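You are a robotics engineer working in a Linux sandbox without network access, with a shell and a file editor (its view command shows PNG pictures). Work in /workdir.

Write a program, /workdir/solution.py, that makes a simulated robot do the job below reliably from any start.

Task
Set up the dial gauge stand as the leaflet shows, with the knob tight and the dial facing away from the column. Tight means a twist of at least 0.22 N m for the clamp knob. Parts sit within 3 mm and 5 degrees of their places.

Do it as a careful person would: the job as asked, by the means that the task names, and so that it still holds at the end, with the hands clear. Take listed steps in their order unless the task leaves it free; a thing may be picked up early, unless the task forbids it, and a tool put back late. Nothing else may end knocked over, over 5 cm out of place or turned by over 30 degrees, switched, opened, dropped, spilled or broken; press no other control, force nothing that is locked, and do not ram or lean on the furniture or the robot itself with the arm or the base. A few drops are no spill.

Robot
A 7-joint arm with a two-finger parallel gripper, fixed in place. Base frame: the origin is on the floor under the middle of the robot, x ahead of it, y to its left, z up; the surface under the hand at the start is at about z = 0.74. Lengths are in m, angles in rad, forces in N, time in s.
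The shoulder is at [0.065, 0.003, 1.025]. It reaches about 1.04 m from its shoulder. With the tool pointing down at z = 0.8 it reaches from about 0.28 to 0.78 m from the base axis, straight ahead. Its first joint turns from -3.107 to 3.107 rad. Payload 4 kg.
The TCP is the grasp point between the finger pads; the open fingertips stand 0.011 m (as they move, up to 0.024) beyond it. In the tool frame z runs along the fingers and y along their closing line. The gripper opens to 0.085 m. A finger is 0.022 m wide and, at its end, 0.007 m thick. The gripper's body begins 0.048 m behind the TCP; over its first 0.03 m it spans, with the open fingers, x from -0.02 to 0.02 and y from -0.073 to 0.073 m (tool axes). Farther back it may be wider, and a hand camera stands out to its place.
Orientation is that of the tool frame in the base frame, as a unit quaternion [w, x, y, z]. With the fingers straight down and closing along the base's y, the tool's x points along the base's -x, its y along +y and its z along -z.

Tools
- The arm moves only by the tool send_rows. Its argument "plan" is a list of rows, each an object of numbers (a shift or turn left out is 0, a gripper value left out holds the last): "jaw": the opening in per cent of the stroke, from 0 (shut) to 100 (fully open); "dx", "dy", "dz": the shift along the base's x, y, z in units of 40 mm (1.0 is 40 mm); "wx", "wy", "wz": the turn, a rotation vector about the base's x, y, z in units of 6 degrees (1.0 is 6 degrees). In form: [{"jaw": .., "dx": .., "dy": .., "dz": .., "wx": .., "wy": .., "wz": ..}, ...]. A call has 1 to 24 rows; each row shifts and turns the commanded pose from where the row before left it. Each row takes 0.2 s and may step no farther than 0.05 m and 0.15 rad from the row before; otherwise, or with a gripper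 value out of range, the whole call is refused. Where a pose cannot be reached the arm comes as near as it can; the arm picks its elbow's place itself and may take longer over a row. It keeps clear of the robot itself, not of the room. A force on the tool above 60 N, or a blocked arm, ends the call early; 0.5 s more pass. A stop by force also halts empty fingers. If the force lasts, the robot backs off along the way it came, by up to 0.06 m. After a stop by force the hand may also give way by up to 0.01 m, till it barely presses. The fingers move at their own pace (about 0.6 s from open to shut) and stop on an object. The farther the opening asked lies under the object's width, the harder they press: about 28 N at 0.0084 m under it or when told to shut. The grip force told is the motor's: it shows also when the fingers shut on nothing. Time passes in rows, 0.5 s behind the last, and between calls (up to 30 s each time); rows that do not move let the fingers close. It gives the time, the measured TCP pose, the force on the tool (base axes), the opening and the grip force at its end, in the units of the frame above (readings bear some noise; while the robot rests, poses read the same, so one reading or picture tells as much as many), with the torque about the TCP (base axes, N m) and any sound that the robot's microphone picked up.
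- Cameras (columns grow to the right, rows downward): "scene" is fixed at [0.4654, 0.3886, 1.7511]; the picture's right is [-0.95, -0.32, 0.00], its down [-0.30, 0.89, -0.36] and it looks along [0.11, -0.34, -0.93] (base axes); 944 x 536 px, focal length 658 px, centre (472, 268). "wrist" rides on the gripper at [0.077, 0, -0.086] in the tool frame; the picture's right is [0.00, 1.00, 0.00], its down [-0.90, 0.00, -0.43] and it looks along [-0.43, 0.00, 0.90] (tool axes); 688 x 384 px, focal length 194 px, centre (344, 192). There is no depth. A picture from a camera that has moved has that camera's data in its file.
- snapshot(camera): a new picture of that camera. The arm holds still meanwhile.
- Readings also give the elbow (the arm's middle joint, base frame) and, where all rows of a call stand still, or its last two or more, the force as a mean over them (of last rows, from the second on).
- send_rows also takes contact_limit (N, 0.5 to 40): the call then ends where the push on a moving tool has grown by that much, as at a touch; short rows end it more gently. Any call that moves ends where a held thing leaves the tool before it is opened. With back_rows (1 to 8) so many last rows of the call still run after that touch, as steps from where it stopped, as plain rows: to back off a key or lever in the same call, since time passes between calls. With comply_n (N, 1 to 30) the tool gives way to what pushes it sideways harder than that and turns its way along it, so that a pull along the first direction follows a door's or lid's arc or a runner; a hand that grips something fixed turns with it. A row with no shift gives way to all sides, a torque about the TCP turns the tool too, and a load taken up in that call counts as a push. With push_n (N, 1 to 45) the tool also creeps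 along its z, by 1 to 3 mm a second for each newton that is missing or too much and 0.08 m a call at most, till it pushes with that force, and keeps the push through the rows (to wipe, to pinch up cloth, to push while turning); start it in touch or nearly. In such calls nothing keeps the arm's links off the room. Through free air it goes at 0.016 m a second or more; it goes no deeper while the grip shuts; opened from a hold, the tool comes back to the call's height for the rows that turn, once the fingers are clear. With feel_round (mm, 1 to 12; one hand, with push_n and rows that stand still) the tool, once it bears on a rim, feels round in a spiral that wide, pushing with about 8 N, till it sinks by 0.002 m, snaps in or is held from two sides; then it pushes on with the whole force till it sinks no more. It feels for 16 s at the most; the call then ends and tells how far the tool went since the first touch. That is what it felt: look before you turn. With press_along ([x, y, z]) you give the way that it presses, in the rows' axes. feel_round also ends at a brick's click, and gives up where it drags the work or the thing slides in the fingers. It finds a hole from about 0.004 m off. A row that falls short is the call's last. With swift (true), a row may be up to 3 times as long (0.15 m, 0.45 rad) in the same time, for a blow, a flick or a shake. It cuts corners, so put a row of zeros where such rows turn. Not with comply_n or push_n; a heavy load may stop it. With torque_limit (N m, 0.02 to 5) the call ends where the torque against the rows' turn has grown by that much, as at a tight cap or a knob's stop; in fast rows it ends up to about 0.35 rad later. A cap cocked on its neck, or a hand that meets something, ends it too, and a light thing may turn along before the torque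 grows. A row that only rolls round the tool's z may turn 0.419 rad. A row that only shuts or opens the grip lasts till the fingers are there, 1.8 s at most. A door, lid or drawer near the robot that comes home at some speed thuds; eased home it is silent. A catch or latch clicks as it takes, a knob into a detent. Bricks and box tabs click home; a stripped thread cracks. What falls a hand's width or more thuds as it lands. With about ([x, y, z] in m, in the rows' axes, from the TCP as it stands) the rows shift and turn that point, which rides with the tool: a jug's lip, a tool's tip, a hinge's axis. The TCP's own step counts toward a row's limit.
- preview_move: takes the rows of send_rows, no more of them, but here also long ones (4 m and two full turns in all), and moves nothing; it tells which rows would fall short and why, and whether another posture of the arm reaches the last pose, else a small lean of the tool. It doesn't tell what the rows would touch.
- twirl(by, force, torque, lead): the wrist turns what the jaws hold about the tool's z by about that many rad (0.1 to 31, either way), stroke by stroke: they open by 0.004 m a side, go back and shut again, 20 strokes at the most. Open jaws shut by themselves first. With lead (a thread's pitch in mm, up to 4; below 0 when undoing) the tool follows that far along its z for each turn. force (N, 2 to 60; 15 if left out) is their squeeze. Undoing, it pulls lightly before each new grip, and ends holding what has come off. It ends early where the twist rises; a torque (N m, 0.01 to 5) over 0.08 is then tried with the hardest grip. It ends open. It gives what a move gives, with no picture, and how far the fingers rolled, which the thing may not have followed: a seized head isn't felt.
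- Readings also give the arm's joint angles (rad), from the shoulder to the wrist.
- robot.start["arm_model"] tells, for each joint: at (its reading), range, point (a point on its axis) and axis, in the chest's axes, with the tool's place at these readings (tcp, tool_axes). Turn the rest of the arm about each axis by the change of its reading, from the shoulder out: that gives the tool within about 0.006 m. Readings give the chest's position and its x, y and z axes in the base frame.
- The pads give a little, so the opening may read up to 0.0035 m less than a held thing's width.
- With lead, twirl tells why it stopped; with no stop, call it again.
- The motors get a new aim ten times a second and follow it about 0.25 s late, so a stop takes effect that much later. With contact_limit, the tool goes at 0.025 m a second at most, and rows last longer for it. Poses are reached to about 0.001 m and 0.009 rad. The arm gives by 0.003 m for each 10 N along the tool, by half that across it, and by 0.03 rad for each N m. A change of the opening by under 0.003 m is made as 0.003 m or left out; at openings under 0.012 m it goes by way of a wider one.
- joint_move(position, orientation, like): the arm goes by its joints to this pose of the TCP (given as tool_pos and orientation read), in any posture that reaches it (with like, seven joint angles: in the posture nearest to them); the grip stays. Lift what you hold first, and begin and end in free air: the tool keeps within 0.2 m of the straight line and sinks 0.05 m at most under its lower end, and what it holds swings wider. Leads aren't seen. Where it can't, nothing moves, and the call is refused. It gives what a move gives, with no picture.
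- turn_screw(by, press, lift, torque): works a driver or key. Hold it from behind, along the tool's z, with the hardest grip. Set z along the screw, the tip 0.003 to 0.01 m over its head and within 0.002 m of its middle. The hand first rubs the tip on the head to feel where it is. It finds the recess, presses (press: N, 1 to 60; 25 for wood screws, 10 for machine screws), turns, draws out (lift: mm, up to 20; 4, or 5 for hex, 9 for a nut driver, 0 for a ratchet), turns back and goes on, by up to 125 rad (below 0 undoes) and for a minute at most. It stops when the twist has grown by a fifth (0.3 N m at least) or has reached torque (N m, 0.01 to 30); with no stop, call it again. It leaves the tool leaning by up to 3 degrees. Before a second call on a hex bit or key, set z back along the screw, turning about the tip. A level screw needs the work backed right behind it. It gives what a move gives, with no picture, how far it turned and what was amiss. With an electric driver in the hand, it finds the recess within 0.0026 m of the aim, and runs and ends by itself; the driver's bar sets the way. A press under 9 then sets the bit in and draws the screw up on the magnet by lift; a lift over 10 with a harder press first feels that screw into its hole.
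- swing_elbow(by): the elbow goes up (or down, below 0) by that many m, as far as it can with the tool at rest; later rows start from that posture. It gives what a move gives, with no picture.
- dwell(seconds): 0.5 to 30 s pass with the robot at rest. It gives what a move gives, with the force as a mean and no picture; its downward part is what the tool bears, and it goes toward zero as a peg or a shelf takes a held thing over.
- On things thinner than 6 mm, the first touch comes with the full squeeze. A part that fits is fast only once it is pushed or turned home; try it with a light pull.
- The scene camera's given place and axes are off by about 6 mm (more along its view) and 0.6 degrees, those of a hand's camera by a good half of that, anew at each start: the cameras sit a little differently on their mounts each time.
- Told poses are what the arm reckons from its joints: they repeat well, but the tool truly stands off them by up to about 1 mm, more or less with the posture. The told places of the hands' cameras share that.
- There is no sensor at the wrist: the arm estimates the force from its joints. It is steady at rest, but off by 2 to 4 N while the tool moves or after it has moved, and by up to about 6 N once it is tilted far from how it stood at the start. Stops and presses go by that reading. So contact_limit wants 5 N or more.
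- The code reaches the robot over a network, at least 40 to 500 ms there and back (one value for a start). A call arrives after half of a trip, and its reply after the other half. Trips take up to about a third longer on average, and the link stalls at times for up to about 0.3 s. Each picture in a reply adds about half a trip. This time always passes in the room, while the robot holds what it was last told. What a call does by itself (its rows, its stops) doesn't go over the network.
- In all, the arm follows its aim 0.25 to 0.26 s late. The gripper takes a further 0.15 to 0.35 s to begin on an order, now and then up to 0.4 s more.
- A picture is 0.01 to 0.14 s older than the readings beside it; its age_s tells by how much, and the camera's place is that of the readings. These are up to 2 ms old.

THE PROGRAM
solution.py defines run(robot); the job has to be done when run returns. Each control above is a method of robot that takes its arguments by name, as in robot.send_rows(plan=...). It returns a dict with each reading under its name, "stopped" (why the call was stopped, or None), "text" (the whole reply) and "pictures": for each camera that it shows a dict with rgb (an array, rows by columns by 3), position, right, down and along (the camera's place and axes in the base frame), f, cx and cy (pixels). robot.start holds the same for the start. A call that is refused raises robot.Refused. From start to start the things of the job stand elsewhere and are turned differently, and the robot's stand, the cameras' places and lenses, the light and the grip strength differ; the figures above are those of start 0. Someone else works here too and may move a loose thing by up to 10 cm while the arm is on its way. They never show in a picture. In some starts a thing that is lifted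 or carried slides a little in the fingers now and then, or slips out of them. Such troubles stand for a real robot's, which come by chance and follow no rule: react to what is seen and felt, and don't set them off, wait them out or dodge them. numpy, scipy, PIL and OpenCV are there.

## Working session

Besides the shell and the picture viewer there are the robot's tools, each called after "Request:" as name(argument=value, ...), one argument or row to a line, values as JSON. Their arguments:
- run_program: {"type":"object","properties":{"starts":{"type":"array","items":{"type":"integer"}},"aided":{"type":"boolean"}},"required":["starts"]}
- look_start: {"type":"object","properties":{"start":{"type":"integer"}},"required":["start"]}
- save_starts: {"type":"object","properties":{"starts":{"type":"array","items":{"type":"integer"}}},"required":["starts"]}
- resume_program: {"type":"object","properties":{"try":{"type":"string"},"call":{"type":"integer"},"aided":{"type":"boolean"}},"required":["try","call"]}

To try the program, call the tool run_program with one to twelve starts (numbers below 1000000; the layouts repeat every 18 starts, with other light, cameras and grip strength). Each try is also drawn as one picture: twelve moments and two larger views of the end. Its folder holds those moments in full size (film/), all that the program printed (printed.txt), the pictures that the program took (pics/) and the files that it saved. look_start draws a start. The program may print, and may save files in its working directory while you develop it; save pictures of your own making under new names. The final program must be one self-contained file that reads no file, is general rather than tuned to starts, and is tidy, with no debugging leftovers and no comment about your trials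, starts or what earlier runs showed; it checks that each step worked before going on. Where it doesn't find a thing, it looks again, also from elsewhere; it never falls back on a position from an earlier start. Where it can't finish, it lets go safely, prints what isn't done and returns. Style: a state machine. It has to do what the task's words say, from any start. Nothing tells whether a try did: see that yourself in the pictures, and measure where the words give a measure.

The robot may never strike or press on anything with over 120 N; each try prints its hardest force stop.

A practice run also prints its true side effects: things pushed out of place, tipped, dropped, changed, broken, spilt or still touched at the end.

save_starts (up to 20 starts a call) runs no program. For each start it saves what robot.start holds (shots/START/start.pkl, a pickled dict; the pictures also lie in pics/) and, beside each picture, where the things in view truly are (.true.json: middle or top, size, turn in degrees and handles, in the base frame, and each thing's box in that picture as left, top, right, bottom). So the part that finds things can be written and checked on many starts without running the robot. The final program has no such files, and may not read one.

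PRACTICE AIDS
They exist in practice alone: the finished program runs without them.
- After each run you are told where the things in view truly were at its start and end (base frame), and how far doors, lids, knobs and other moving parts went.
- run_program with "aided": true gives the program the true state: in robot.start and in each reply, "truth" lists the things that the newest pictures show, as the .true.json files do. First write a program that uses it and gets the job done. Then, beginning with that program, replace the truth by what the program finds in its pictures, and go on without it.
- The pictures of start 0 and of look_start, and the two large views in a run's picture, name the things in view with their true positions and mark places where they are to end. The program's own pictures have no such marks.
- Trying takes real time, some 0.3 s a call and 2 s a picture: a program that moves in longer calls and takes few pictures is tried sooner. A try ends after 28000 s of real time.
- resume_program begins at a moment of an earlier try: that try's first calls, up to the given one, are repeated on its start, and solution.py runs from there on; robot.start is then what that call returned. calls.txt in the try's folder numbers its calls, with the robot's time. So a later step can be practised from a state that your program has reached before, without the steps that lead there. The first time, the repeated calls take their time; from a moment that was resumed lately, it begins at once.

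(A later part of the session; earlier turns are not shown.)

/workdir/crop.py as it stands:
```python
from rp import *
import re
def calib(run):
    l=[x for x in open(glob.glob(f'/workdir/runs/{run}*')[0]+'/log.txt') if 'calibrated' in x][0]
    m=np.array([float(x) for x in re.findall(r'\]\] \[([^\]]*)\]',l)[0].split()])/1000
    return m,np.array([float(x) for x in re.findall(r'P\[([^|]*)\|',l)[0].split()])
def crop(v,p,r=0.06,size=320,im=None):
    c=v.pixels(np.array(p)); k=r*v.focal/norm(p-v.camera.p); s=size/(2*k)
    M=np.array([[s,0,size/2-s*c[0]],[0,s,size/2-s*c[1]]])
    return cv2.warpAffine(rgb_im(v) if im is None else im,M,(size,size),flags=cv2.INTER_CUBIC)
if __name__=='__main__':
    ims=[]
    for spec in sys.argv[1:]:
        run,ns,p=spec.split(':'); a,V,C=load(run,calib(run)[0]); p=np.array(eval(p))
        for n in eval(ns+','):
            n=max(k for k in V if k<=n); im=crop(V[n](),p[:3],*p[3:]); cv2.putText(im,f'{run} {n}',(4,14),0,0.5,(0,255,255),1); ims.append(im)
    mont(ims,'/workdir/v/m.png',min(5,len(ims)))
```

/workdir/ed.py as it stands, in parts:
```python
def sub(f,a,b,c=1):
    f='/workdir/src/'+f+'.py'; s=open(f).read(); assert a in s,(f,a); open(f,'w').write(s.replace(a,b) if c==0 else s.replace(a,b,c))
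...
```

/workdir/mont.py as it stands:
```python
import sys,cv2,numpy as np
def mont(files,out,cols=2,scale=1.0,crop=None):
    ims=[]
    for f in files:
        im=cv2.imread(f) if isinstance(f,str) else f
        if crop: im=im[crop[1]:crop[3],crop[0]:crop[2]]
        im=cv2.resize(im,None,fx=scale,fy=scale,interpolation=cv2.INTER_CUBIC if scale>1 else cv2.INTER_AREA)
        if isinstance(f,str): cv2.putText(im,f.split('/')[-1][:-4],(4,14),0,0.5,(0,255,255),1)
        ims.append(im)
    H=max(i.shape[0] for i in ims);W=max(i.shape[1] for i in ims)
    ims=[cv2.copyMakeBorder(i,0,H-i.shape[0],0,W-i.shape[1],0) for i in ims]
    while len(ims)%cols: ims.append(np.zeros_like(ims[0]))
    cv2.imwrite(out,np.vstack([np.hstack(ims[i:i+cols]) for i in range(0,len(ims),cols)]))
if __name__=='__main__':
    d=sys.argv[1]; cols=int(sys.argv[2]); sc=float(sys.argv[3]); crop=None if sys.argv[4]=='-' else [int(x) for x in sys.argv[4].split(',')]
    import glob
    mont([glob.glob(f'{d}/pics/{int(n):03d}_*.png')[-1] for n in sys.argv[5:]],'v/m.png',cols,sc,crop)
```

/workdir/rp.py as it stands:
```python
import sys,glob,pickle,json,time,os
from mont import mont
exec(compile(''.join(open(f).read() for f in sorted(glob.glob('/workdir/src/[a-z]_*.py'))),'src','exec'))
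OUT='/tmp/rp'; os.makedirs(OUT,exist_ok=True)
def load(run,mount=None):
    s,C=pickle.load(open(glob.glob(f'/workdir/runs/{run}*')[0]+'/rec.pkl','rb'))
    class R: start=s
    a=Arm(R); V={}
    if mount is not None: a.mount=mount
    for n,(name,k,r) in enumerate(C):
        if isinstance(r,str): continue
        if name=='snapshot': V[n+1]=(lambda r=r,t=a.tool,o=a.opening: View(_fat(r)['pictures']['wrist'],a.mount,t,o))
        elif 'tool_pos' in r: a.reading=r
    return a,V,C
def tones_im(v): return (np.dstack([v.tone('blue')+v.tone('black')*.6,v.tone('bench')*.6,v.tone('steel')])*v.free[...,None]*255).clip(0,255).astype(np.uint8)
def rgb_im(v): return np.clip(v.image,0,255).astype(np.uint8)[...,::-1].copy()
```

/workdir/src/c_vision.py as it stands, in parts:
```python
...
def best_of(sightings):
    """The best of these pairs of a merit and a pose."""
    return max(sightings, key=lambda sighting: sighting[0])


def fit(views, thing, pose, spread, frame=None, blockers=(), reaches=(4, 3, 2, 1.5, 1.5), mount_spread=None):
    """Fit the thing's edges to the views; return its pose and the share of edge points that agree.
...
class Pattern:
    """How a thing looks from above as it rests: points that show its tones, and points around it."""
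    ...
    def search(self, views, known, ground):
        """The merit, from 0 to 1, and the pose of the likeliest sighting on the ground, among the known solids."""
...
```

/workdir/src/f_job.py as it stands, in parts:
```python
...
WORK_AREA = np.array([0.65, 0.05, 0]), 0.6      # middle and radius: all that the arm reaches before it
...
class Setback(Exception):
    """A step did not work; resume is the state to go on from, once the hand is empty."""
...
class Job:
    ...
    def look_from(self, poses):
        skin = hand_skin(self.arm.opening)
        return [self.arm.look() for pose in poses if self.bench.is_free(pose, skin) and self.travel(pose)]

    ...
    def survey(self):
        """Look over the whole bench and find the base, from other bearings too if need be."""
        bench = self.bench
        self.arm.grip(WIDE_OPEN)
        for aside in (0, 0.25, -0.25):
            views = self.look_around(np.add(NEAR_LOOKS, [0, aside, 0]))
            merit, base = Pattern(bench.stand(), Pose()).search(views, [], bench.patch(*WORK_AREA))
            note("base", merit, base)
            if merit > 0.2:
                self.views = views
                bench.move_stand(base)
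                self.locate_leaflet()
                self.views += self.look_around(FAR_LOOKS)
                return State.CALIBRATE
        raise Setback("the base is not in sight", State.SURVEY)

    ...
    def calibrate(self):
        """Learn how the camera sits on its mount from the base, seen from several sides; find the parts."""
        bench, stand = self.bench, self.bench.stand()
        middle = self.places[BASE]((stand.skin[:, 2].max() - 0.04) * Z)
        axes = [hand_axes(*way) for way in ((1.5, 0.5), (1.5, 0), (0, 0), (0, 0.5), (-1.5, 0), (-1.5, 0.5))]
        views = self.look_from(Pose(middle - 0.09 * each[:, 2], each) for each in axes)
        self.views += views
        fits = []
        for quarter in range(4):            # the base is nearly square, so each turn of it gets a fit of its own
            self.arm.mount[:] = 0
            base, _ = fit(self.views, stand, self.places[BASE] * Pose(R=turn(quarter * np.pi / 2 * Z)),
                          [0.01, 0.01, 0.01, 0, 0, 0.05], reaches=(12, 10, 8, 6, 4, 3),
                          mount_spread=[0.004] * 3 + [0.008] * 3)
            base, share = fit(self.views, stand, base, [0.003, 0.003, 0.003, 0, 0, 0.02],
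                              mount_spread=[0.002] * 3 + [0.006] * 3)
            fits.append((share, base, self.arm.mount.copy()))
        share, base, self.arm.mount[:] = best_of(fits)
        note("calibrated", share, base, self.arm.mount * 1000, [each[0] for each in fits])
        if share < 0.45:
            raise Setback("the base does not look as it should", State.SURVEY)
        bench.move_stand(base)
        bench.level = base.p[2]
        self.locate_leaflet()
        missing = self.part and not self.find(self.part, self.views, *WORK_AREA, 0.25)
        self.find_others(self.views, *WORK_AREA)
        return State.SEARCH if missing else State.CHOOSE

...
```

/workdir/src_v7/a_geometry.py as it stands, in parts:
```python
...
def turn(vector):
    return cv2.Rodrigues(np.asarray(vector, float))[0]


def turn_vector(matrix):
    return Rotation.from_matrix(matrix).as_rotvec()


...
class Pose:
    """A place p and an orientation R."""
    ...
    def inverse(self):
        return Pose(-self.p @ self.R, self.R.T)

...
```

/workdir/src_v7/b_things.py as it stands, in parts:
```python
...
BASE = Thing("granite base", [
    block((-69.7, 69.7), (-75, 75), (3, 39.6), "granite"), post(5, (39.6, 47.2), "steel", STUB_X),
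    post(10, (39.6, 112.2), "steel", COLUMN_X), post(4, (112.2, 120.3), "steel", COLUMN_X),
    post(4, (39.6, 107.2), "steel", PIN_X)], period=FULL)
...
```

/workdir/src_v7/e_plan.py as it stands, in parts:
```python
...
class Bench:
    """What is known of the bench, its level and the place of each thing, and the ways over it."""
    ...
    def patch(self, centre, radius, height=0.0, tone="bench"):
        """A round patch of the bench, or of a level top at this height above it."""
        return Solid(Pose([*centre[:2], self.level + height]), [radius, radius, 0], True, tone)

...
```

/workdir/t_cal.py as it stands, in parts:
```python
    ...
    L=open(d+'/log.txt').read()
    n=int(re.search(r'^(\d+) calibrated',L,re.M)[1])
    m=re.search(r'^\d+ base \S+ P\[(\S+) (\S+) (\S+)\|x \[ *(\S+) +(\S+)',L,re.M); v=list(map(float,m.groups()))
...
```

```bash
cd /workdir; cat > t_cal2.py <<'E'
from crop import *
from rp import _fmt
rng=np.random.default_rng(int(sys.argv[1]))
for run in sys.argv[2:]:
    d=glob.glob(f'/workdir/runs/{run}*')[0]; L=open(d+'/log.txt').read()
    n=int(re.search(r'^(\d+) calibrated',L,re.M)[1]); nb=int(re.search(r'^(\d+) base',L,re.M)[1])
    m0,p0=calib(run)
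    for trial in range(3):
        a,V,C=load(run); views=[V[k]() for k in V if k<=n]; near=views[:len([k for k in V if k<=nb])]
        m=rng.normal(size=6)*([0.0055]*3+[0.009]*3)
        for v in views: v.told=v.told*Pose(m0[:3],turn(m0[3:]))*Pose(m[:3],turn(m[3:])).inverse()
        b=Bench(a); merit,first=Pattern(BASE,Pose()).search(near,[],b.patch(*WORK_AREA)); fits=[]
        if first is None: print(run,'NONE',m*1000); continue
        for q in range(4):
            a.mount[:]=0
            base,_=fit(views,BASE,first*Pose(R=turn(q*np.pi/2*Z)),[0.01,0.01,0.01,0,0,0.05],reaches=(12,10,8,6,4,3),mount_spread=[0.004]*3+[0.008]*3)
            base,share=fit(views,BASE,base,[0.003]*3+[0,0,0.02],mount_spread=[0.002]*3+[0.006]*3)
            fits.append((share,base,a.mount.copy()))
        s,bb,mo=best_of(fits)
        print(run,(m*1000).round(0),'merit %.2f'%merit,np.array([f[0] for f in fits]),'err',(bb.p-p0)*1000,'x',bb.R[0,0].round(2),flush=True)
E
(python t_cal2.py 1 031_start208 030_start74 024_start76 025_start78 031_start200 023_start56 > /tmp/c1.txt &  python t_cal2.py 2 016_start26 025_start41 022_start49 020_start31 023_start64 024_start70 > /tmp/c2.txt; wait); cat /tmp/c1.txt /tmp/c2.txt
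```

```text
031_start208 [  2.   5.   2. -12.   8.   4.] merit 0.59 [0.71 0.3  0.47 0.33] err [ 0.01 -0.03 -0.06] x 1.0
031_start208 [-3.  3.  2.  3.  0.  5.] merit 0.63 [0.71 0.27 0.48 0.26] err [ 0.01 -0.03 -0.05] x 1.0
031_start208 [-4. -1. -3.  5.  0. -3.] merit 0.56 [0.71 0.31 0.47 0.31] err [ 0.01 -0.03 -0.06] x 1.0
030_start74 [-4. -1.  0. -2. 12.  9.] merit 0.51 [0.6  0.41 0.77 0.41] err [-0.05  0.04  0.01] x 1.0
030_start74 [-15. -10.  -1.  -4.   2.   2.] merit 0.50 [0.38 0.36 0.48 0.38] err [-9.24 -8.81  2.77] x 1.0
030_start74 [12. -6. -2. 18.  6.  6.] merit 0.48 [0.39 0.37 0.49 0.33] err [-6.51  6.56  2.86] x 1.0
024_start76 [ -3.  -9.   1.   1. -11.  -6.] merit 0.47 [0.7  0.29 0.51 0.29] err [-0.04  0.02  0.03] x 1.0
024_start76 [-0. -5. -1.  1.  0. -5.] merit 0.56 [0.69 0.29 0.51 0.3 ] err [-0.04  0.02  0.03] x 1.0
024_start76 [ 3.  5.  2. -7.  7. -5.] merit 0.51 [0.69 0.32 0.51 0.24] err [-0.04  0.02  0.04] x 1.0
025_start78 [  5.  -6.   5.  -0. -11.  -3.] merit 0.48 [0.74 0.27 0.52 0.29] err [0.03 0.   0.05] x 1.0
025_start78 [  0.   2.  -5. -10.   2.  -4.] merit 0.52 [0.74 0.33 0.52 0.33] err [0.03 0.   0.05] x 1.0
025_start78 [ 1.  4. -9.  2. 11. -3.] merit 0.46 [0.74 0.34 0.52 0.33] err [ 0.03 -0.    0.06] x 1.0
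031_start200 [ -4.   4.   1.   8.  -3. -13.] merit 0.61 [0.75 0.32 0.53 0.35] err [-0.02 -0.04  0.02] x 1.0
031_start200 [ -1.  -2.   4.   2. -15. -11.] merit 0.49 [0.53 0.38 0.75 0.36] err [-0.02 -0.04  0.03] x 1.0
031_start200 [ 5.  4. -4. -0.  4.  4.] merit 0.54 [0.75 0.34 0.53 0.39] err [-0.02 -0.03  0.03] x 1.0
023_start56 [  5.   1.  -1.  -2.  10. -20.] merit 0.67 [0.77 0.35 0.54 0.36] err [-0.    0.02 -0.03] x 1.0
023_start56 [-1.  0. -8.  3. -6.  8.] merit 0.64 [0.77 0.37 0.55 0.34] err [-0.    0.02 -0.02] x 1.0
023_start56 [ -1.   4.   7.   3.  -8. -14.] merit 0.49 [0.55 0.38 0.77 0.41] err [ 0.    0.02 -0.03] x 1.0
016_start26 [  1.  -3.  -2. -22.  16.  10.] merit 0.76 [0.75 0.35 0.54 0.37] err [-0.    0.    0.02] x 1.0
016_start26 [-2.  4.  2. -5.  9. -3.] merit 0.69 [0.75 0.42 0.54 0.36] err [0.   0.   0.02] x 1.0
016_start26 [-2. -4.  3. -1.  5. -5.] merit 0.65 [0.75 0.36 0.54 0.36] err [-0.    0.    0.03] x 1.0
025_start41 [ 1. -5.  5.  2.  3.  4.] merit 0.56 [0.69 0.27 0.48 0.27] err [ 0.03 -0.01 -0.02] x 1.0
025_start41 [ -6.   4.  11. -15. -16. -14.] merit 0.45 [0.69 0.28 0.48 0.27] err [0.02 0.01 0.  ] x 1.0
025_start41 [5. 1. 6. 7. 2. 3.] merit 0.57 [0.69 0.31 0.48 0.31] err [ 0.02  0.   -0.02] x 1.0
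022_start49 [-1.  5. -6. -4.  2. 16.] merit 0.52 [0.75 0.36 0.52 0.32] err [ 0.02 -0.02 -0.03] x 1.0
022_start49 [-4. -6. -3.  9. -2. 12.] merit 0.54 [0.75 0.31 0.52 0.32] err [ 0.01 -0.02 -0.01] x 1.0
022_start49 [-10.   6.   6. -13.   1.  11.] merit 0.47 [0.47 0.32 0.61 0.3 ] err [ 1.92 -2.21 -0.73] x 1.0
020_start31 [ 0.  5. 13.  2. -3. -7.] merit 0.34 [0.12 0.16 0.14 0.12] err [-466.19  265.76    6.96] x -0.49
020_start31 [  4.  -1.  -1.  -1.   6. -10.] merit 0.47 [0.48 0.3  0.71 0.31] err [-0.04 -0.03 -0.01] x 1.0
020_start31 [ -8. -13.   7.   1.  14.  -0.] merit 0.38 [0.48 0.29 0.71 0.31] err [-0.04 -0.04 -0.02] x 1.0
023_start64 [ -4.   3.  -0. -11.  -8.  16.] merit 0.58 [0.76 0.31 0.55 0.35] err [ 0.05 -0.02  0.02] x 1.0
023_start64 [ 2.  2. -2. -6.  8. -1.] merit 0.63 [0.76 0.33 0.55 0.34] err [ 0.04 -0.02  0.02] x 1.0
023_start64 [-4. -1. -5.  2. 10. -8.] merit 0.54 [0.76 0.36 0.56 0.37] err [ 0.04 -0.01  0.03] x 1.0
024_start70 [ 8. -4.  1. -8. -2.  0.] merit 0.66 [0.8  0.34 0.59 0.38] err [-0.02  0.    0.03] x 1.0
024_start70 [ -2.  -4.  -4.  -7. -14.  -2.] merit 0.64 [0.8  0.36 0.59 0.37] err [-0.03  0.    0.04] x 1.0
024_start70 [ 2.  5.  4. 22.  3. -4.] merit 0.64 [0.8  0.31 0.59 0.32] err [-0.02  0.    0.03] x 1.0
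```

```bash
cd /workdir; cat > t_cal3.py <<'E'
from crop import *
from rp import _fmt
cases=[('030_start74',[-15,-10,-1,-4,2,2]),('030_start74',[12,-6,-2,18,6,6]),('022_start49',[-10,6,6,-13,1,11]),('020_start31',[0,5,13,2,-3,-7]),('024_start76',[3,-4,15,2,-3,-7]),('024_start76',[3,-4,-15,2,-3,-7]),('031_start208',[5,5,14,8,-3,-7]),('025_start78',[-5,5,-14,8,-3,7])]
for run,m in cases[int(sys.argv[1])::2]:
    d=glob.glob(f'/workdir/runs/{run}*')[0]; L=open(d+'/log.txt').read()
    n=int(re.search(r'^(\d+) calibrated',L,re.M)[1]); nb=int(re.search(r'^(\d+) base',L,re.M)[1])
    m0,p0=calib(run); m=np.array(m)/1000
    a,V,C=load(run); views=[V[k]() for k in V if k<=n]; near=views[:len([k for k in V if k<=nb])]
    for v in views: v.told=v.told*Pose(m0[:3],turn(m0[3:]))*Pose(m[:3],turn(m[3:])).inverse()
    b=Bench(a); out=[]
    for dz in (0,0.008,-0.008):
        a.mount[:]=0; a.mount[2]=dz; t=time.time()
        out.append(Pattern(BASE,Pose()).search(near,[],b.patch(WORK_AREA[0],0.35)))
    print(run,m*1000,['%.2f %s %.0f'%(s,((q.p-p0)*1000).round(0),np.degrees(turn_vector(q.R)[2])) if q else None for s,q in out],'%.1fs'%(time.time()-t))
    first=out[0][1] or best_of(out)[1]
    for name,steps in (('old',[(12,10,8,6,4,3)]),('wide',[(20,16,12,10,8,6,4,3)]),('twice',[(12,10,8,6,4,3)]*2),('slow',[(16,16,12,12,10,8,6,4,3)])):
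        fits=[]
        for q in range(4):
            a.mount[:]=0; base=first*Pose(R=turn(q*np.pi/2*Z))
            for r in steps: base,_=fit(views,BASE,base,[0.01,0.01,0.01,0,0,0.05],reaches=r,mount_spread=[0.004]*3+[0.008]*3)
            base,share=fit(views,BASE,base,[0.003]*3+[0,0,0.02],mount_spread=[0.002]*3+[0.006]*3)
            fits.append((share,base,a.mount.copy()))
        s,bb,mo=best_of(fits)
        print('    ',name,np.array([f[0] for f in fits]),'err',(bb.p-p0)*1000,'x',bb.R[0,0].round(2),flush=True)
E
(python t_cal3.py 0 > /tmp/c1.txt &  python t_cal3.py 1 > /tmp/c2.txt; wait); cat /tmp/c1.txt /tmp/c2.txt
```

```text
030_start74 [-15. -10.  -1.  -4.   2.   2.] ['0.50 [ -8. -14.   0.] -180', '0.54 [-12. -13.   0.] -0', '0.46 [-10. -15.   0.] 180'] 2.2s
     old [0.41 0.37 0.48 0.37] err [-9.24 -8.82  2.75] x 1.0
     wide [0.45 0.38 0.77 0.38] err [-0.05  0.04  0.01] x 1.0
     twice [0.43 0.37 0.54 0.37] err [-3.66 -3.5   1.83] x 1.0
     slow [0.43 0.37 0.77 0.39] err [-0.05  0.04  0.01] x 1.0
022_start49 [-10.   6.   6. -13.   1.  11.] ['0.47 [13. -8.  1.] -179', '0.57 [  9. -10.   1.] -179', '0.32 [ 13. -19.   1.] 91'] 2.0s
     old [0.47 0.32 0.61 0.31] err [ 2.09 -2.42 -0.77] x 1.0
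     wide [0.53 0.33 0.75 0.31] err [ 0.02 -0.02 -0.  ] x 1.0
     twice [0.52 0.32 0.75 0.32] err [ 0.01 -0.02 -0.02] x 1.0
     slow [0.52 0.32 0.75 0.3 ] err [ 0.01 -0.02 -0.02] x 1.0
024_start76 [ 3. -4. 15.  2. -3. -7.] ['0.23 [-3. -4.  0.] 90', '0.34 [-3.  3.  0.] 1', '0.23 [ -6. -15.   0.] -91'] 2.0s
     old [0.38 0.5  0.36 0.7 ] err [-0.04  0.03  0.03] x 1.0
     wide [0.35 0.51 0.33 0.69] err [-0.05  0.02  0.02] x 1.0
     twice [0.38 0.51 0.37 0.69] err [-0.04  0.03  0.04] x 1.0
     slow [0.35 0.51 0.33 0.69] err [-0.04  0.02  0.03] x 1.0
031_start208 [ 5.  5. 14.  8. -3. -7.] ['0.26 [ 5. 12.  1.] -90', '0.49 [5. 3. 1.] -1', '0.29 [ 5. 14.  1.] -90'] 2.2s
     old [0.34 0.71 0.33 0.47] err [ 0.01 -0.02 -0.04] x 1.0
     wide [0.34 0.71 0.33 0.48] err [ 0.   -0.03 -0.04] x 1.0
     twice [0.35 0.71 0.33 0.48] err [ 0.01 -0.03 -0.05] x 1.0
     slow [0.33 0.71 0.33 0.47] err [-0.   -0.03 -0.06] x 1.0
030_start74 [12. -6. -2. 18.  6.  6.] ['0.48 [-12.  14.   0.] -180', '0.51 [-13.  15.   0.] -2', '0.48 [-13.  15.   0.] 180'] 1.8s
     old [0.4  0.38 0.48 0.33] err [-6.29  6.43  2.91] x 1.0
     wide [0.6  0.35 0.77 0.41] err [-0.05  0.04  0.01] x 1.0
     twice [0.4  0.38 0.77 0.33] err [-0.05  0.04  0.01] x 1.0
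     slow [0.6  0.35 0.77 0.35] err [-0.05  0.04  0.01] x 1.0
020_start31 [ 0.  5. 13.  2. -3. -7.] ['0.29 [  5. -10.   0.] 89', '0.49 [ 7. -2.  0.] -0', '0.26 [  3. -12.   0.] 89'] 2.5s
     old [0.38 0.48 0.36 0.71] err [-0.04 -0.04 -0.03] x 1.0
     wide [0.38 0.48 0.36 0.7 ] err [-0.04 -0.04 -0.02] x 1.0
     twice [0.38 0.48 0.36 0.7 ] err [-0.04 -0.04 -0.03] x 1.0
     slow [0.38 0.48 0.36 0.7 ] err [-0.04 -0.04 -0.03] x 1.0
024_start76 [  3.  -4. -15.   2.  -3.  -7.] ['0.39 [-10.  -4.   0.] -180', '0.41 [-13.  -7.   0.] 2', '0.43 [-5.  2.  0.] 1'] 1.5s
     old [0.51 0.37 0.7  0.35] err [-0.04  0.02  0.04] x 1.0
     wide [0.51 0.38 0.69 0.34] err [-0.04  0.02  0.01] x 1.0
     twice [0.51 0.35 0.7  0.34] err [-0.05  0.02  0.03] x 1.0
     slow [0.51 0.35 0.69 0.33] err [-0.04  0.02  0.04] x 1.0
025_start78 [ -5.   5. -14.   8.  -3.   7.] ['0.42 [-5. -8.  0.] -0', '0.35 [ -4. -15.   0.] -90', '0.46 [ 2. -7.  0.] 0'] 2.3s
     old [0.74 0.3  0.52 0.35] err [0.03 0.   0.05] x 1.0
     wide [0.74 0.28 0.52 0.31] err [ 0.03 -0.    0.04] x 1.0
     twice [0.74 0.3  0.52 0.32] err [0.03 0.   0.04] x 1.0
     slow [0.74 0.28 0.52 0.31] err [0.03 0.   0.06] x 1.0
```

```bash
cd /workdir; python - <<'E'
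from ed import *
sub('f_job','''        """Look over the whole bench and find the base, from other bearings too if need be."""''','''        """Look over the whole bench and find the base, from other bearings and farther out if need be."""''')
sub('f_job','''        for aside in (0, 0.25, -0.25):''','''        for aside, radius in ((0, 0.35), (0.25, 0.6), (-0.25, 0.6)):''')
sub('f_job','''search(views, [], bench.patch(*WORK_AREA))''','''search(views, [], bench.patch(WORK_AREA[0], radius))''')
sub('f_job','''reaches=(12, 10, 8, 6, 4, 3),''','''reaches=(20, 16, 12, 10, 8, 6, 4, 3),''')
sub('f_job','''        share, base, self.arm.mount[:] = best_of(fits)
''','''        share, base, mount = best_of(fits)
        self.arm.mount[:] = mount if share > 0.5 else 0
''')
sub('f_job','''        if share < 0.45:
            raise Setback("the base does not''','''        if share <= 0.5:
            raise Setback("the base does not''')
sub('f_job','''        views = self.look_from(Pose(middle - 0.09 * each[:, 2], each) for each in axes)
        self.views += views
''','''        self.views += self.look_from(Pose(middle - 0.09 * each[:, 2], each) for each in axes)
''')
E
sed -n '/def survey/,/def left_to_do/p' src/f_job.py; python build.py dev
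```

```text
    def survey(self):
        """Look over the whole bench and find the base, from other bearings and farther out if need be."""
        bench = self.bench
        self.arm.grip(WIDE_OPEN)
        for aside, radius in ((0, 0.35), (0.25, 0.6), (-0.25, 0.6)):
            views = self.look_around(np.add(NEAR_LOOKS, [0, aside, 0]))
            merit, base = Pattern(bench.stand(), Pose()).search(views, [], bench.patch(WORK_AREA[0], radius))
            note("base", merit, base)
            if merit > 0.2:
                self.views = views
                bench.move_stand(base)
                self.locate_leaflet()
                self.views += self.look_around(FAR_LOOKS)
                return State.CALIBRATE
        raise Setback("the base is not in sight", State.SURVEY)

    def locate_leaflet(self):
        leaflet = find_leaflet(self.views, self.bench.level, self.places[BASE].p)
        if leaflet:
            self.places[LEAFLET] = leaflet

    def calibrate(self):
        """Learn how the camera sits on its mount from the base, seen from several sides; find the parts."""
        bench, stand = self.bench, self.bench.stand()
        middle = self.places[BASE]((stand.skin[:, 2].max() - 0.04) * Z)
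        axes = [hand_axes(*way) for way in ((1.5, 0.5), (1.5, 0), (0, 0), (0, 0.5), (-1.5, 0), (-1.5, 0.5))]
        self.views += self.look_from(Pose(middle - 0.09 * each[:, 2], each) for each in axes)
        fits = []
        for quarter in range(4):            # the base is nearly square, so each turn of it gets a fit of its own
            self.arm.mount[:] = 0
            base, _ = fit(self.views, stand, self.places[BASE] * Pose(R=turn(quarter * np.pi / 2 * Z)),
                          [0.01, 0.01, 0.01, 0, 0, 0.05], reaches=(20, 16, 12, 10, 8, 6, 4, 3),
                          mount_spread=[0.004] * 3 + [0.008] * 3)
            base, share = fit(self.views, stand, base, [0.003, 0.003, 0.003, 0, 0, 0.02],
                              mount_spread=[0.002] * 3 + [0.006] * 3)
            fits.append((share, base, self.arm.mount.copy()))
        share, base, mount = best_of(fits)
        self.arm.mount[:] = mount if share > 0.5 else 0
        note("calibrated", share, base, self.arm.mount * 1000, [each[0] for each in fits])
        if share <= 0.5:
            raise Setback("the base does not look as it should", State.SURVEY)
        bench.move_stand(base)
        bench.level = base.p[2]
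        self.locate_leaflet()
        missing = self.part and not self.find(self.part, self.views, *WORK_AREA, 0.25)
        self.find_others(self.views, *WORK_AREA)
        return State.SEARCH if missing else State.CHOOSE

    def left_to_do(self):
```

Request:
run_program(
  starts=[202,210,211,212,213,214,215,216,217,218,219,220],
)

```text
start 202: the program ran to its end; ended at 751 s after 279 calls; force stops 0; side effects: none; picture: runs/033_start202/film.png
truly, at the start (base frame, m): grooved anvil middle [0.608, 0.263, 0.747], turned -126.0 degrees; setting cylinder middle [0.57, 0.199, 0.75], turned -65.0 degrees; height sleeve middle [0.556, -0.098, 0.766], turned -24.0 degrees; gauge bracket middle [0.744, 0.257, 0.751], turned -41.0 degrees; flanged bush middle [0.755, -0.109, 0.796], turned -79.0 degrees; dial gauge middle [0.581, 0.03, 0.75], turned -15.0 degrees; clamp knob middle [0.8, 0.093, 0.751], turned -147.0 degrees; granite stand base middle [0.685, 0.04, 0.8], turned -90.0 degrees
truly, at the end (base frame, m): grooved anvil middle [0.653, 0.04, 0.787], turned -156.0 degrees; setting cylinder middle [0.656, 0.04, 0.804], turned -80.0 degrees; height sleeve middle [0.713, 0.04, 0.806], turned -10.0 degrees; gauge bracket middle [0.694, 0.04, 0.843], turned -90.0 degrees; flanged bush middle [0.653, 0.04, 0.848], turned -66.0 degrees; dial gauge middle [0.653, 0.04, 0.873], turned -90.0 degrees; clamp knob middle [0.713, 0.04, 0.865], turned 151.0 degrees; granite stand base middle [0.685, 0.04, 0.8], turned -90.0 degrees; gauge rest middle [0.761, -0.139, 0.767], turned -79.0 degrees; gauge stand leaflet middle [0.946, 0.028, 0.873], turned -90.0 degrees
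Setback with the dial gauge: it is not in the fingers.
Setback with the dial gauge: it is not in the fingers.
The stand is set up.

start 210: the program ran to its end; ended at 681 s after 246 calls; force stops 0; side effects: none; picture: runs/033_start210/film.png
truly, at the start (base frame, m): grooved anvil middle [0.487, 0.177, 0.747], turned 150.0 degrees; setting cylinder middle [0.57, 0.113, 0.75], turned -111.0 degrees; height sleeve middle [0.776, -0.122, 0.766], turned 5.0 degrees; gauge bracket middle [0.663, 0.186, 0.751], turned -94.0 degrees; flanged bush middle [0.683, -0.109, 0.796], turned -115.0 degrees; dial gauge middle [0.754, -0.302, 0.75], turned -72.0 degrees; clamp knob middle [0.551, -0.095, 0.751], turned 125.0 degrees; gauge rest middle [0.67, -0.137, 0.767], turned -115.0 degrees
truly, at the end (base frame, m): grooved anvil middle [0.653, 0.04, 0.787], turned 120.0 degrees; setting cylinder middle [0.654, 0.041, 0.804], turned -125.0 degrees; height sleeve middle [0.713, 0.04, 0.806], turned 20.0 degrees; gauge bracket middle [0.694, 0.04, 0.843], turned -90.0 degrees; flanged bush middle [0.653, 0.041, 0.848], turned -104.0 degrees; dial gauge middle [0.653, 0.041, 0.873], turned -91.0 degrees; clamp knob middle [0.713, 0.04, 0.865], turned 18.0 degrees; granite stand base middle [0.685, 0.04, 0.8], turned -90.0 degrees; gauge rest middle [0.67, -0.137, 0.767], turned -115.0 degrees; gauge stand leaflet middle [0.934, 0.092, 0.873], turned -94.0 degrees
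Setback with the dial gauge: it is not in the fingers.
The stand is set up.

start 211: the program ran to its end; ended at 613 s after 193 calls; force stops 0; side effects: none; picture: runs/033_start211/film.png
truly, at the start (base frame, m): grooved anvil middle [0.582, 0.154, 0.747], turned 73.0 degrees; setting cylinder middle [0.695, 0.112, 0.75], turned 37.0 degrees; height sleeve middle [0.48, -0.044, 0.766], turned 167.0 degrees; gauge bracket middle [0.691, 0.261, 0.751], turned -71.0 degrees; flanged bush middle [0.727, -0.205, 0.796], turned -89.0 degrees; dial gauge middle [0.541, -0.21, 0.75], turned 126.0 degrees; clamp knob middle [0.546, 0.002, 0.751], turned 81.0 degrees; granite stand base middle [0.685, -0.01, 0.8], turned -90.0 degrees
truly, at the end (base frame, m): grooved anvil middle [0.653, -0.01, 0.787], turned 58.0 degrees; setting cylinder middle [0.654, -0.01, 0.804], turned 22.0 degrees; height sleeve middle [0.713, -0.01, 0.806], turned 167.0 degrees; gauge bracket middle [0.694, -0.01, 0.843], turned -90.0 degrees; flanged bush middle [0.653, -0.009, 0.848], turned -75.0 degrees; dial gauge middle [0.653, -0.01, 0.873], turned -90.0 degrees; clamp knob middle [0.713, -0.01, 0.865], turned -65.0 degrees; granite stand base middle [0.685, -0.01, 0.8], turned -90.0 degrees; gauge stand leaflet middle [0.931, 0.034, 0.873], turned -91.0 degrees; gauge rest middle [0.728, -0.235, 0.767], turned -89.0 degrees
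The stand is set up.

start 212: the program ran to its end; ended at 716 s after 251 calls; force stops 0; side effects: none; picture: runs/033_start212/film.png
truly, at the start (base frame, m): grooved anvil middle [0.489, 0.42, 0.747], turned 164.0 degrees; setting cylinder middle [0.694, 0.481, 0.75], turned -96.0 degrees; height sleeve middle [0.663, 0.313, 0.766], turned -43.0 degrees; gauge bracket middle [0.785, 0.457, 0.751], turned 131.0 degrees; flanged bush middle [0.667, -0.106, 0.796], turned -76.0 degrees; dial gauge middle [0.568, 0.105, 0.75], turned 127.0 degrees; clamp knob middle [0.693, -0.048, 0.751], turned -179.0 degrees; gauge rest middle [0.674, -0.135, 0.767], turned -76.0 degrees; granite stand base middle [0.685, 0.14, 0.8], turned -90.0 degrees
truly, at the end (base frame, m): grooved anvil middle [0.653, 0.14, 0.787], turned 120.0 degrees; setting cylinder middle [0.653, 0.141, 0.804], turned -155.0 degrees; height sleeve middle [0.713, 0.141, 0.806], turned -75.0 degrees; gauge bracket middle [0.694, 0.141, 0.843], turned -90.0 degrees; flanged bush middle [0.653, 0.141, 0.848], turned -61.0 degrees; dial gauge middle [0.653, 0.141, 0.873], turned -91.0 degrees; clamp knob middle [0.713, 0.14, 0.865], turned 36.0 degrees; granite stand base middle [0.685, 0.14, 0.8], turned -90.0 degrees; gauge stand leaflet middle [0.924, 0.102, 0.873], turned -79.0 degrees; gauge rest middle [0.674, -0.135, 0.767], turned -76.0 degrees
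The stand is set up.

start 213: the program ran to its end; ended at 632 s after 226 calls; force stops 0; side effects: none; picture: runs/033_start213/film.png
truly, at the start (base frame, m): grooved anvil middle [0.775, 0.134, 0.747], turned 13.0 degrees; setting cylinder middle [0.655, -0.03, 0.75], turned 121.0 degrees; height sleeve middle [0.595, -0.015, 0.766], turned 166.0 degrees; gauge bracket middle [0.61, 0.173, 0.751], turned -157.0 degrees; flanged bush middle [0.756, -0.393, 0.796], turned -121.0 degrees; dial gauge middle [0.582, -0.343, 0.75], turned 139.0 degrees; clamp knob middle [0.438, -0.119, 0.751], turned 124.0 degrees; granite stand base middle [0.685, -0.16, 0.8], turned -90.0 degrees; gauge rest middle [0.741, -0.419, 0.767], turned -121.0 degrees
truly, at the end (base frame, m): grooved anvil middle [0.653, -0.16, 0.787], turned 11.0 degrees; setting cylinder middle [0.654, -0.16, 0.804], turned 121.0 degrees; height sleeve middle [0.713, -0.16, 0.806], turned 167.0 degrees; gauge bracket middle [0.694, -0.16, 0.843], turned -90.0 degrees; flanged bush middle [0.653, -0.159, 0.848], turned -91.0 degrees; dial gauge middle [0.653, -0.159, 0.873], turned -90.0 degrees; clamp knob middle [0.713, -0.16, 0.865], turned 20.0 degrees; granite stand base middle [0.685, -0.16, 0.8], turned -90.0 degrees; gauge stand leaflet middle [0.924, -0.173, 0.873], turned -87.0 degrees; gauge rest middle [0.741, -0.419, 0.767], turned -121.0 degrees
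The stand is set up.

start 214: the program ran to its end; ended at 834 s after 351 calls; force stops 0; side effects: none; picture: runs/033_start214/film.png
truly, at the start (base frame, m): grooved anvil middle [0.783, 0.366, 0.747], turned -126.0 degrees; setting cylinder middle [0.582, 0.291, 0.75], turned -19.0 degrees; height sleeve middle [0.681, 0.241, 0.766], turned 86.0 degrees; gauge bracket middle [0.564, 0.15, 0.751], turned -124.0 degrees; flanged bush middle [0.74, -0.059, 0.796], turned -117.0 degrees; dial gauge middle [0.655, -0.263, 0.75], turned -54.0 degrees; clamp knob middle [0.616, 0.04, 0.751], turned 114.0 degrees
truly, at the end (base frame, m): grooved anvil middle [0.719, 0.076, 0.787], turned 157.0 degrees; setting cylinder middle [0.722, 0.075, 0.804], turned -68.0 degrees; height sleeve middle [0.776, 0.057, 0.806], turned 24.0 degrees; gauge bracket middle [0.758, 0.063, 0.843], turned -109.0 degrees; flanged bush middle [0.74, -0.059, 0.796], turned -117.0 degrees; dial gauge middle [0.655, -0.263, 0.75], turned -54.0 degrees; clamp knob middle [0.776, 0.057, 0.87], turned 129.0 degrees; gauge rest middle [0.726, -0.085, 0.767], turned -117.0 degrees; granite stand base middle [0.749, 0.066, 0.8], turned -109.0 degrees
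Setback with the clamp knob: the base is not where it was.
Setback with the clamp knob: the arm was stopped on its way.
Setback with the clamp knob: the arm was stopped on its way.
Setback with the clamp knob: the arm was stopped on its way.
Setback with the clamp knob: the arm was stopped on its way.
Setback with the clamp knob: the arm was stopped on its way.
Setback with the clamp knob: the arm was stopped on its way.
Setback with the clamp knob: the arm was stopped on its way.
Not done: clamp knob, flanged bush, dial gauge. Last trouble: the arm was stopped on its way.

start 215: the program ran to its end; ended at 589 s after 196 calls; force stops 0; side effects: none; picture: runs/033_start215/film.png
truly, at the start (base frame, m): grooved anvil middle [0.658, 0.28, 0.747], turned 104.0 degrees; setting cylinder middle [0.467, 0.386, 0.75], turned -129.0 degrees; height sleeve middle [0.541, 0.26, 0.766], turned -59.0 degrees; gauge bracket middle [0.779, 0.442, 0.751], turned -19.0 degrees; flanged bush middle [0.733, -0.084, 0.796], turned -77.0 degrees; dial gauge middle [0.599, 0.002, 0.75], turned 19.0 degrees; clamp knob middle [0.684, -0.017, 0.751], turned -106.0 degrees; granite stand base middle [0.685, 0.14, 0.8], turned -90.0 degrees
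truly, at the end (base frame, m): grooved anvil middle [0.653, 0.14, 0.787], turned 74.0 degrees; setting cylinder middle [0.653, 0.14, 0.804], turned -173.0 degrees; height sleeve middle [0.713, 0.14, 0.806], turned -89.0 degrees; gauge bracket middle [0.694, 0.14, 0.843], turned -90.0 degrees; flanged bush middle [0.653, 0.141, 0.848], turned -75.0 degrees; dial gauge middle [0.653, 0.141, 0.873], turned -90.0 degrees; clamp knob middle [0.713, 0.14, 0.865], turned 136.0 degrees; granite stand base middle [0.685, 0.14, 0.8], turned -90.0 degrees; gauge stand leaflet middle [0.934, 0.086, 0.873], turned -99.0 degrees; gauge rest middle [0.74, -0.114, 0.767], turned -77.0 degrees
The stand is set up.

start 216: the program ran to its end; ended at 667 s after 238 calls; force stops 0; side effects: none; picture: runs/033_start216/film.png
truly, at the start (base frame, m): grooved anvil middle [0.456, 0.227, 0.747], turned -89.0 degrees; setting cylinder middle [0.659, 0.384, 0.75], turned 163.0 degrees; height sleeve middle [0.599, -0.047, 0.766], turned -42.0 degrees; gauge bracket middle [0.666, 0.253, 0.751], turned 171.0 degrees; flanged bush middle [0.663, -0.118, 0.796], turned -59.0 degrees; dial gauge middle [0.793, -0.063, 0.75], turned 180.0 degrees; clamp knob middle [0.503, -0.031, 0.751], turned 143.0 degrees; granite stand base middle [0.685, 0.09, 0.8], turned -90.0 degrees
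truly, at the end (base frame, m): grooved anvil middle [0.653, 0.09, 0.787], turned -105.0 degrees; setting cylinder middle [0.653, 0.09, 0.804], turned 134.0 degrees; height sleeve middle [0.713, 0.09, 0.806], turned -42.0 degrees; gauge bracket middle [0.694, 0.09, 0.843], turned -90.0 degrees; flanged bush middle [0.654, 0.09, 0.848], turned -44.0 degrees; dial gauge middle [0.654, 0.09, 0.873], turned -90.0 degrees; clamp knob middle [0.713, 0.09, 0.865], turned 25.0 degrees; granite stand base middle [0.685, 0.09, 0.8], turned -90.0 degrees; gauge rest middle [0.679, -0.144, 0.767], turned -59.0 degrees; gauge stand leaflet middle [0.962, 0.106, 0.873], turned -91.0 degrees
Setback with the gauge bracket: it is not in the fingers.
The stand is set up.

start 217: the program ran to its end; ended at 548 s after 190 calls; force stops 0; side effects: none; picture: runs/033_start217/film.png
truly, at the start (base frame, m): grooved anvil middle [0.588, -0.075, 0.747], turned -8.0 degrees; setting cylinder middle [0.533, 0.081, 0.75], turned -95.0 degrees; height sleeve middle [0.629, 0.214, 0.766], turned 84.0 degrees; gauge bracket middle [0.691, 0.269, 0.751], turned 12.0 degrees; flanged bush middle [0.741, -0.157, 0.796], turned -86.0 degrees; dial gauge middle [0.622, -0.164, 0.75], turned -72.0 degrees; clamp knob middle [0.67, -0.098, 0.751], turned -89.0 degrees
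truly, at the end (base frame, m): grooved anvil middle [0.653, 0.04, 0.787], turned 8.0 degrees; setting cylinder middle [0.654, 0.04, 0.804], turned -110.0 degrees; height sleeve middle [0.713, 0.04, 0.806], turned 69.0 degrees; gauge bracket middle [0.694, 0.04, 0.843], turned -90.0 degrees; flanged bush middle [0.653, 0.041, 0.848], turned -75.0 degrees; dial gauge middle [0.653, 0.041, 0.873], turned -90.0 degrees; clamp knob middle [0.713, 0.04, 0.865], turned 137.0 degrees; granite stand base middle [0.685, 0.04, 0.8], turned -90.0 degrees; gauge stand leaflet middle [0.919, 0.154, 0.873], turned -79.0 degrees; gauge rest middle [0.742, -0.187, 0.767], turned -86.0 degrees
The stand is set up.

start 218: the program ran to its end; ended at 622 s after 223 calls; force stops 0; side effects: none; picture: runs/033_start218/film.png
truly, at the start (base frame, m): grooved anvil middle [0.679, 0.183, 0.747], turned -27.0 degrees; setting cylinder middle [0.79, 0.156, 0.75], turned 85.0 degrees; height sleeve middle [0.55, -0.008, 0.766], turned -138.0 degrees; gauge bracket middle [0.532, 0.168, 0.751], turned -125.0 degrees; flanged bush middle [0.707, -0.131, 0.796], turned -89.0 degrees; dial gauge middle [0.772, -0.295, 0.75], turned 35.0 degrees; clamp knob middle [0.523, -0.161, 0.751], turned 145.0 degrees; gauge rest middle [0.708, -0.161, 0.767], turned -89.0 degrees
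truly, at the end (base frame, m): grooved anvil middle [0.653, -0.01, 0.787], turned -41.0 degrees; setting cylinder middle [0.653, -0.01, 0.804], turned 70.0 degrees; height sleeve middle [0.713, -0.01, 0.806], turned -156.0 degrees; gauge bracket middle [0.694, -0.01, 0.843], turned -90.0 degrees; flanged bush middle [0.653, -0.009, 0.848], turned -75.0 degrees; dial gauge middle [0.653, -0.009, 0.873], turned -90.0 degrees; clamp knob middle [0.713, -0.01, 0.865], turned -128.0 degrees; granite stand base middle [0.685, -0.01, 0.8], turned -90.0 degrees; gauge rest middle [0.708, -0.161, 0.767], turned -89.0 degrees; gauge stand leaflet middle [0.968, 0.018, 0.873], turned -91.0 degrees
Setback with the height sleeve: it is not in the fingers.
The stand is set up.

start 219: the program ran to its end; ended at 658 s after 215 calls; force stops 0; side effects: none; picture: runs/033_start219/film.png
truly, at the start (base frame, m): grooved anvil middle [0.54, 0.304, 0.747], turned -58.0 degrees; setting cylinder middle [0.675, 0.283, 0.75], turned -139.0 degrees; height sleeve middle [0.635, 0.022, 0.766], turned 23.0 degrees; gauge bracket middle [0.655, 0.427, 0.751], turned 143.0 degrees; flanged bush middle [0.72, -0.079, 0.796], turned -88.0 degrees; dial gauge middle [0.508, -0.099, 0.75], turned -100.0 degrees; clamp knob middle [0.793, -0.021, 0.751], turned -125.0 degrees; granite stand base middle [0.685, 0.14, 0.8], turned -90.0 degrees
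truly, at the end (base frame, m): grooved anvil middle [0.653, 0.14, 0.787], turned -87.0 degrees; setting cylinder middle [0.654, 0.14, 0.804], turned -169.0 degrees; height sleeve middle [0.714, 0.14, 0.806], turned 23.0 degrees; gauge bracket middle [0.694, 0.14, 0.843], turned -90.0 degrees; flanged bush middle [0.653, 0.141, 0.848], turned -87.0 degrees; dial gauge middle [0.653, 0.141, 0.873], turned -90.0 degrees; clamp knob middle [0.713, 0.14, 0.865], turned 67.0 degrees; granite stand base middle [0.685, 0.14, 0.8], turned -90.0 degrees; gauge stand leaflet middle [0.941, 0.182, 0.873], turned -88.0 degrees; gauge rest middle [0.721, -0.109, 0.767], turned -88.0 degrees
The stand is set up.

start 220: the program ran to its end; ended at 699 s after 242 calls; force stops 0; side effects: none; picture: runs/033_start220/film.png
truly, at the start (base frame, m): grooved anvil middle [0.608, 0.263, 0.747], turned -126.0 degrees; setting cylinder middle [0.57, 0.2, 0.75], turned -65.0 degrees; height sleeve middle [0.556, -0.098, 0.766], turned -24.0 degrees; gauge bracket middle [0.744, 0.257, 0.751], turned -41.0 degrees; flanged bush middle [0.755, -0.109, 0.796], turned -79.0 degrees; dial gauge middle [0.581, 0.03, 0.75], turned -15.0 degrees; clamp knob middle [0.8, 0.093, 0.751], turned -147.0 degrees; granite stand base middle [0.685, 0.04, 0.8], turned -90.0 degrees
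truly, at the end (base frame, m): grooved anvil middle [0.653, 0.04, 0.787], turned -156.0 degrees; setting cylinder middle [0.654, 0.04, 0.804], turned -80.0 degrees; height sleeve middle [0.713, 0.04, 0.806], turned -11.0 degrees; gauge bracket middle [0.694, 0.04, 0.843], turned -90.0 degrees; flanged bush middle [0.653, 0.04, 0.848], turned -64.0 degrees; dial gauge middle [0.653, 0.04, 0.873], turned -90.0 degrees; clamp knob middle [0.713, 0.04, 0.865], turned 152.0 degrees; granite stand base middle [0.685, 0.04, 0.8], turned -90.0 degrees; gauge rest middle [0.761, -0.138, 0.767], turned -79.0 degrees; gauge stand leaflet middle [0.946, 0.029, 0.873], turned -90.0 degrees
The stand is set up.
```

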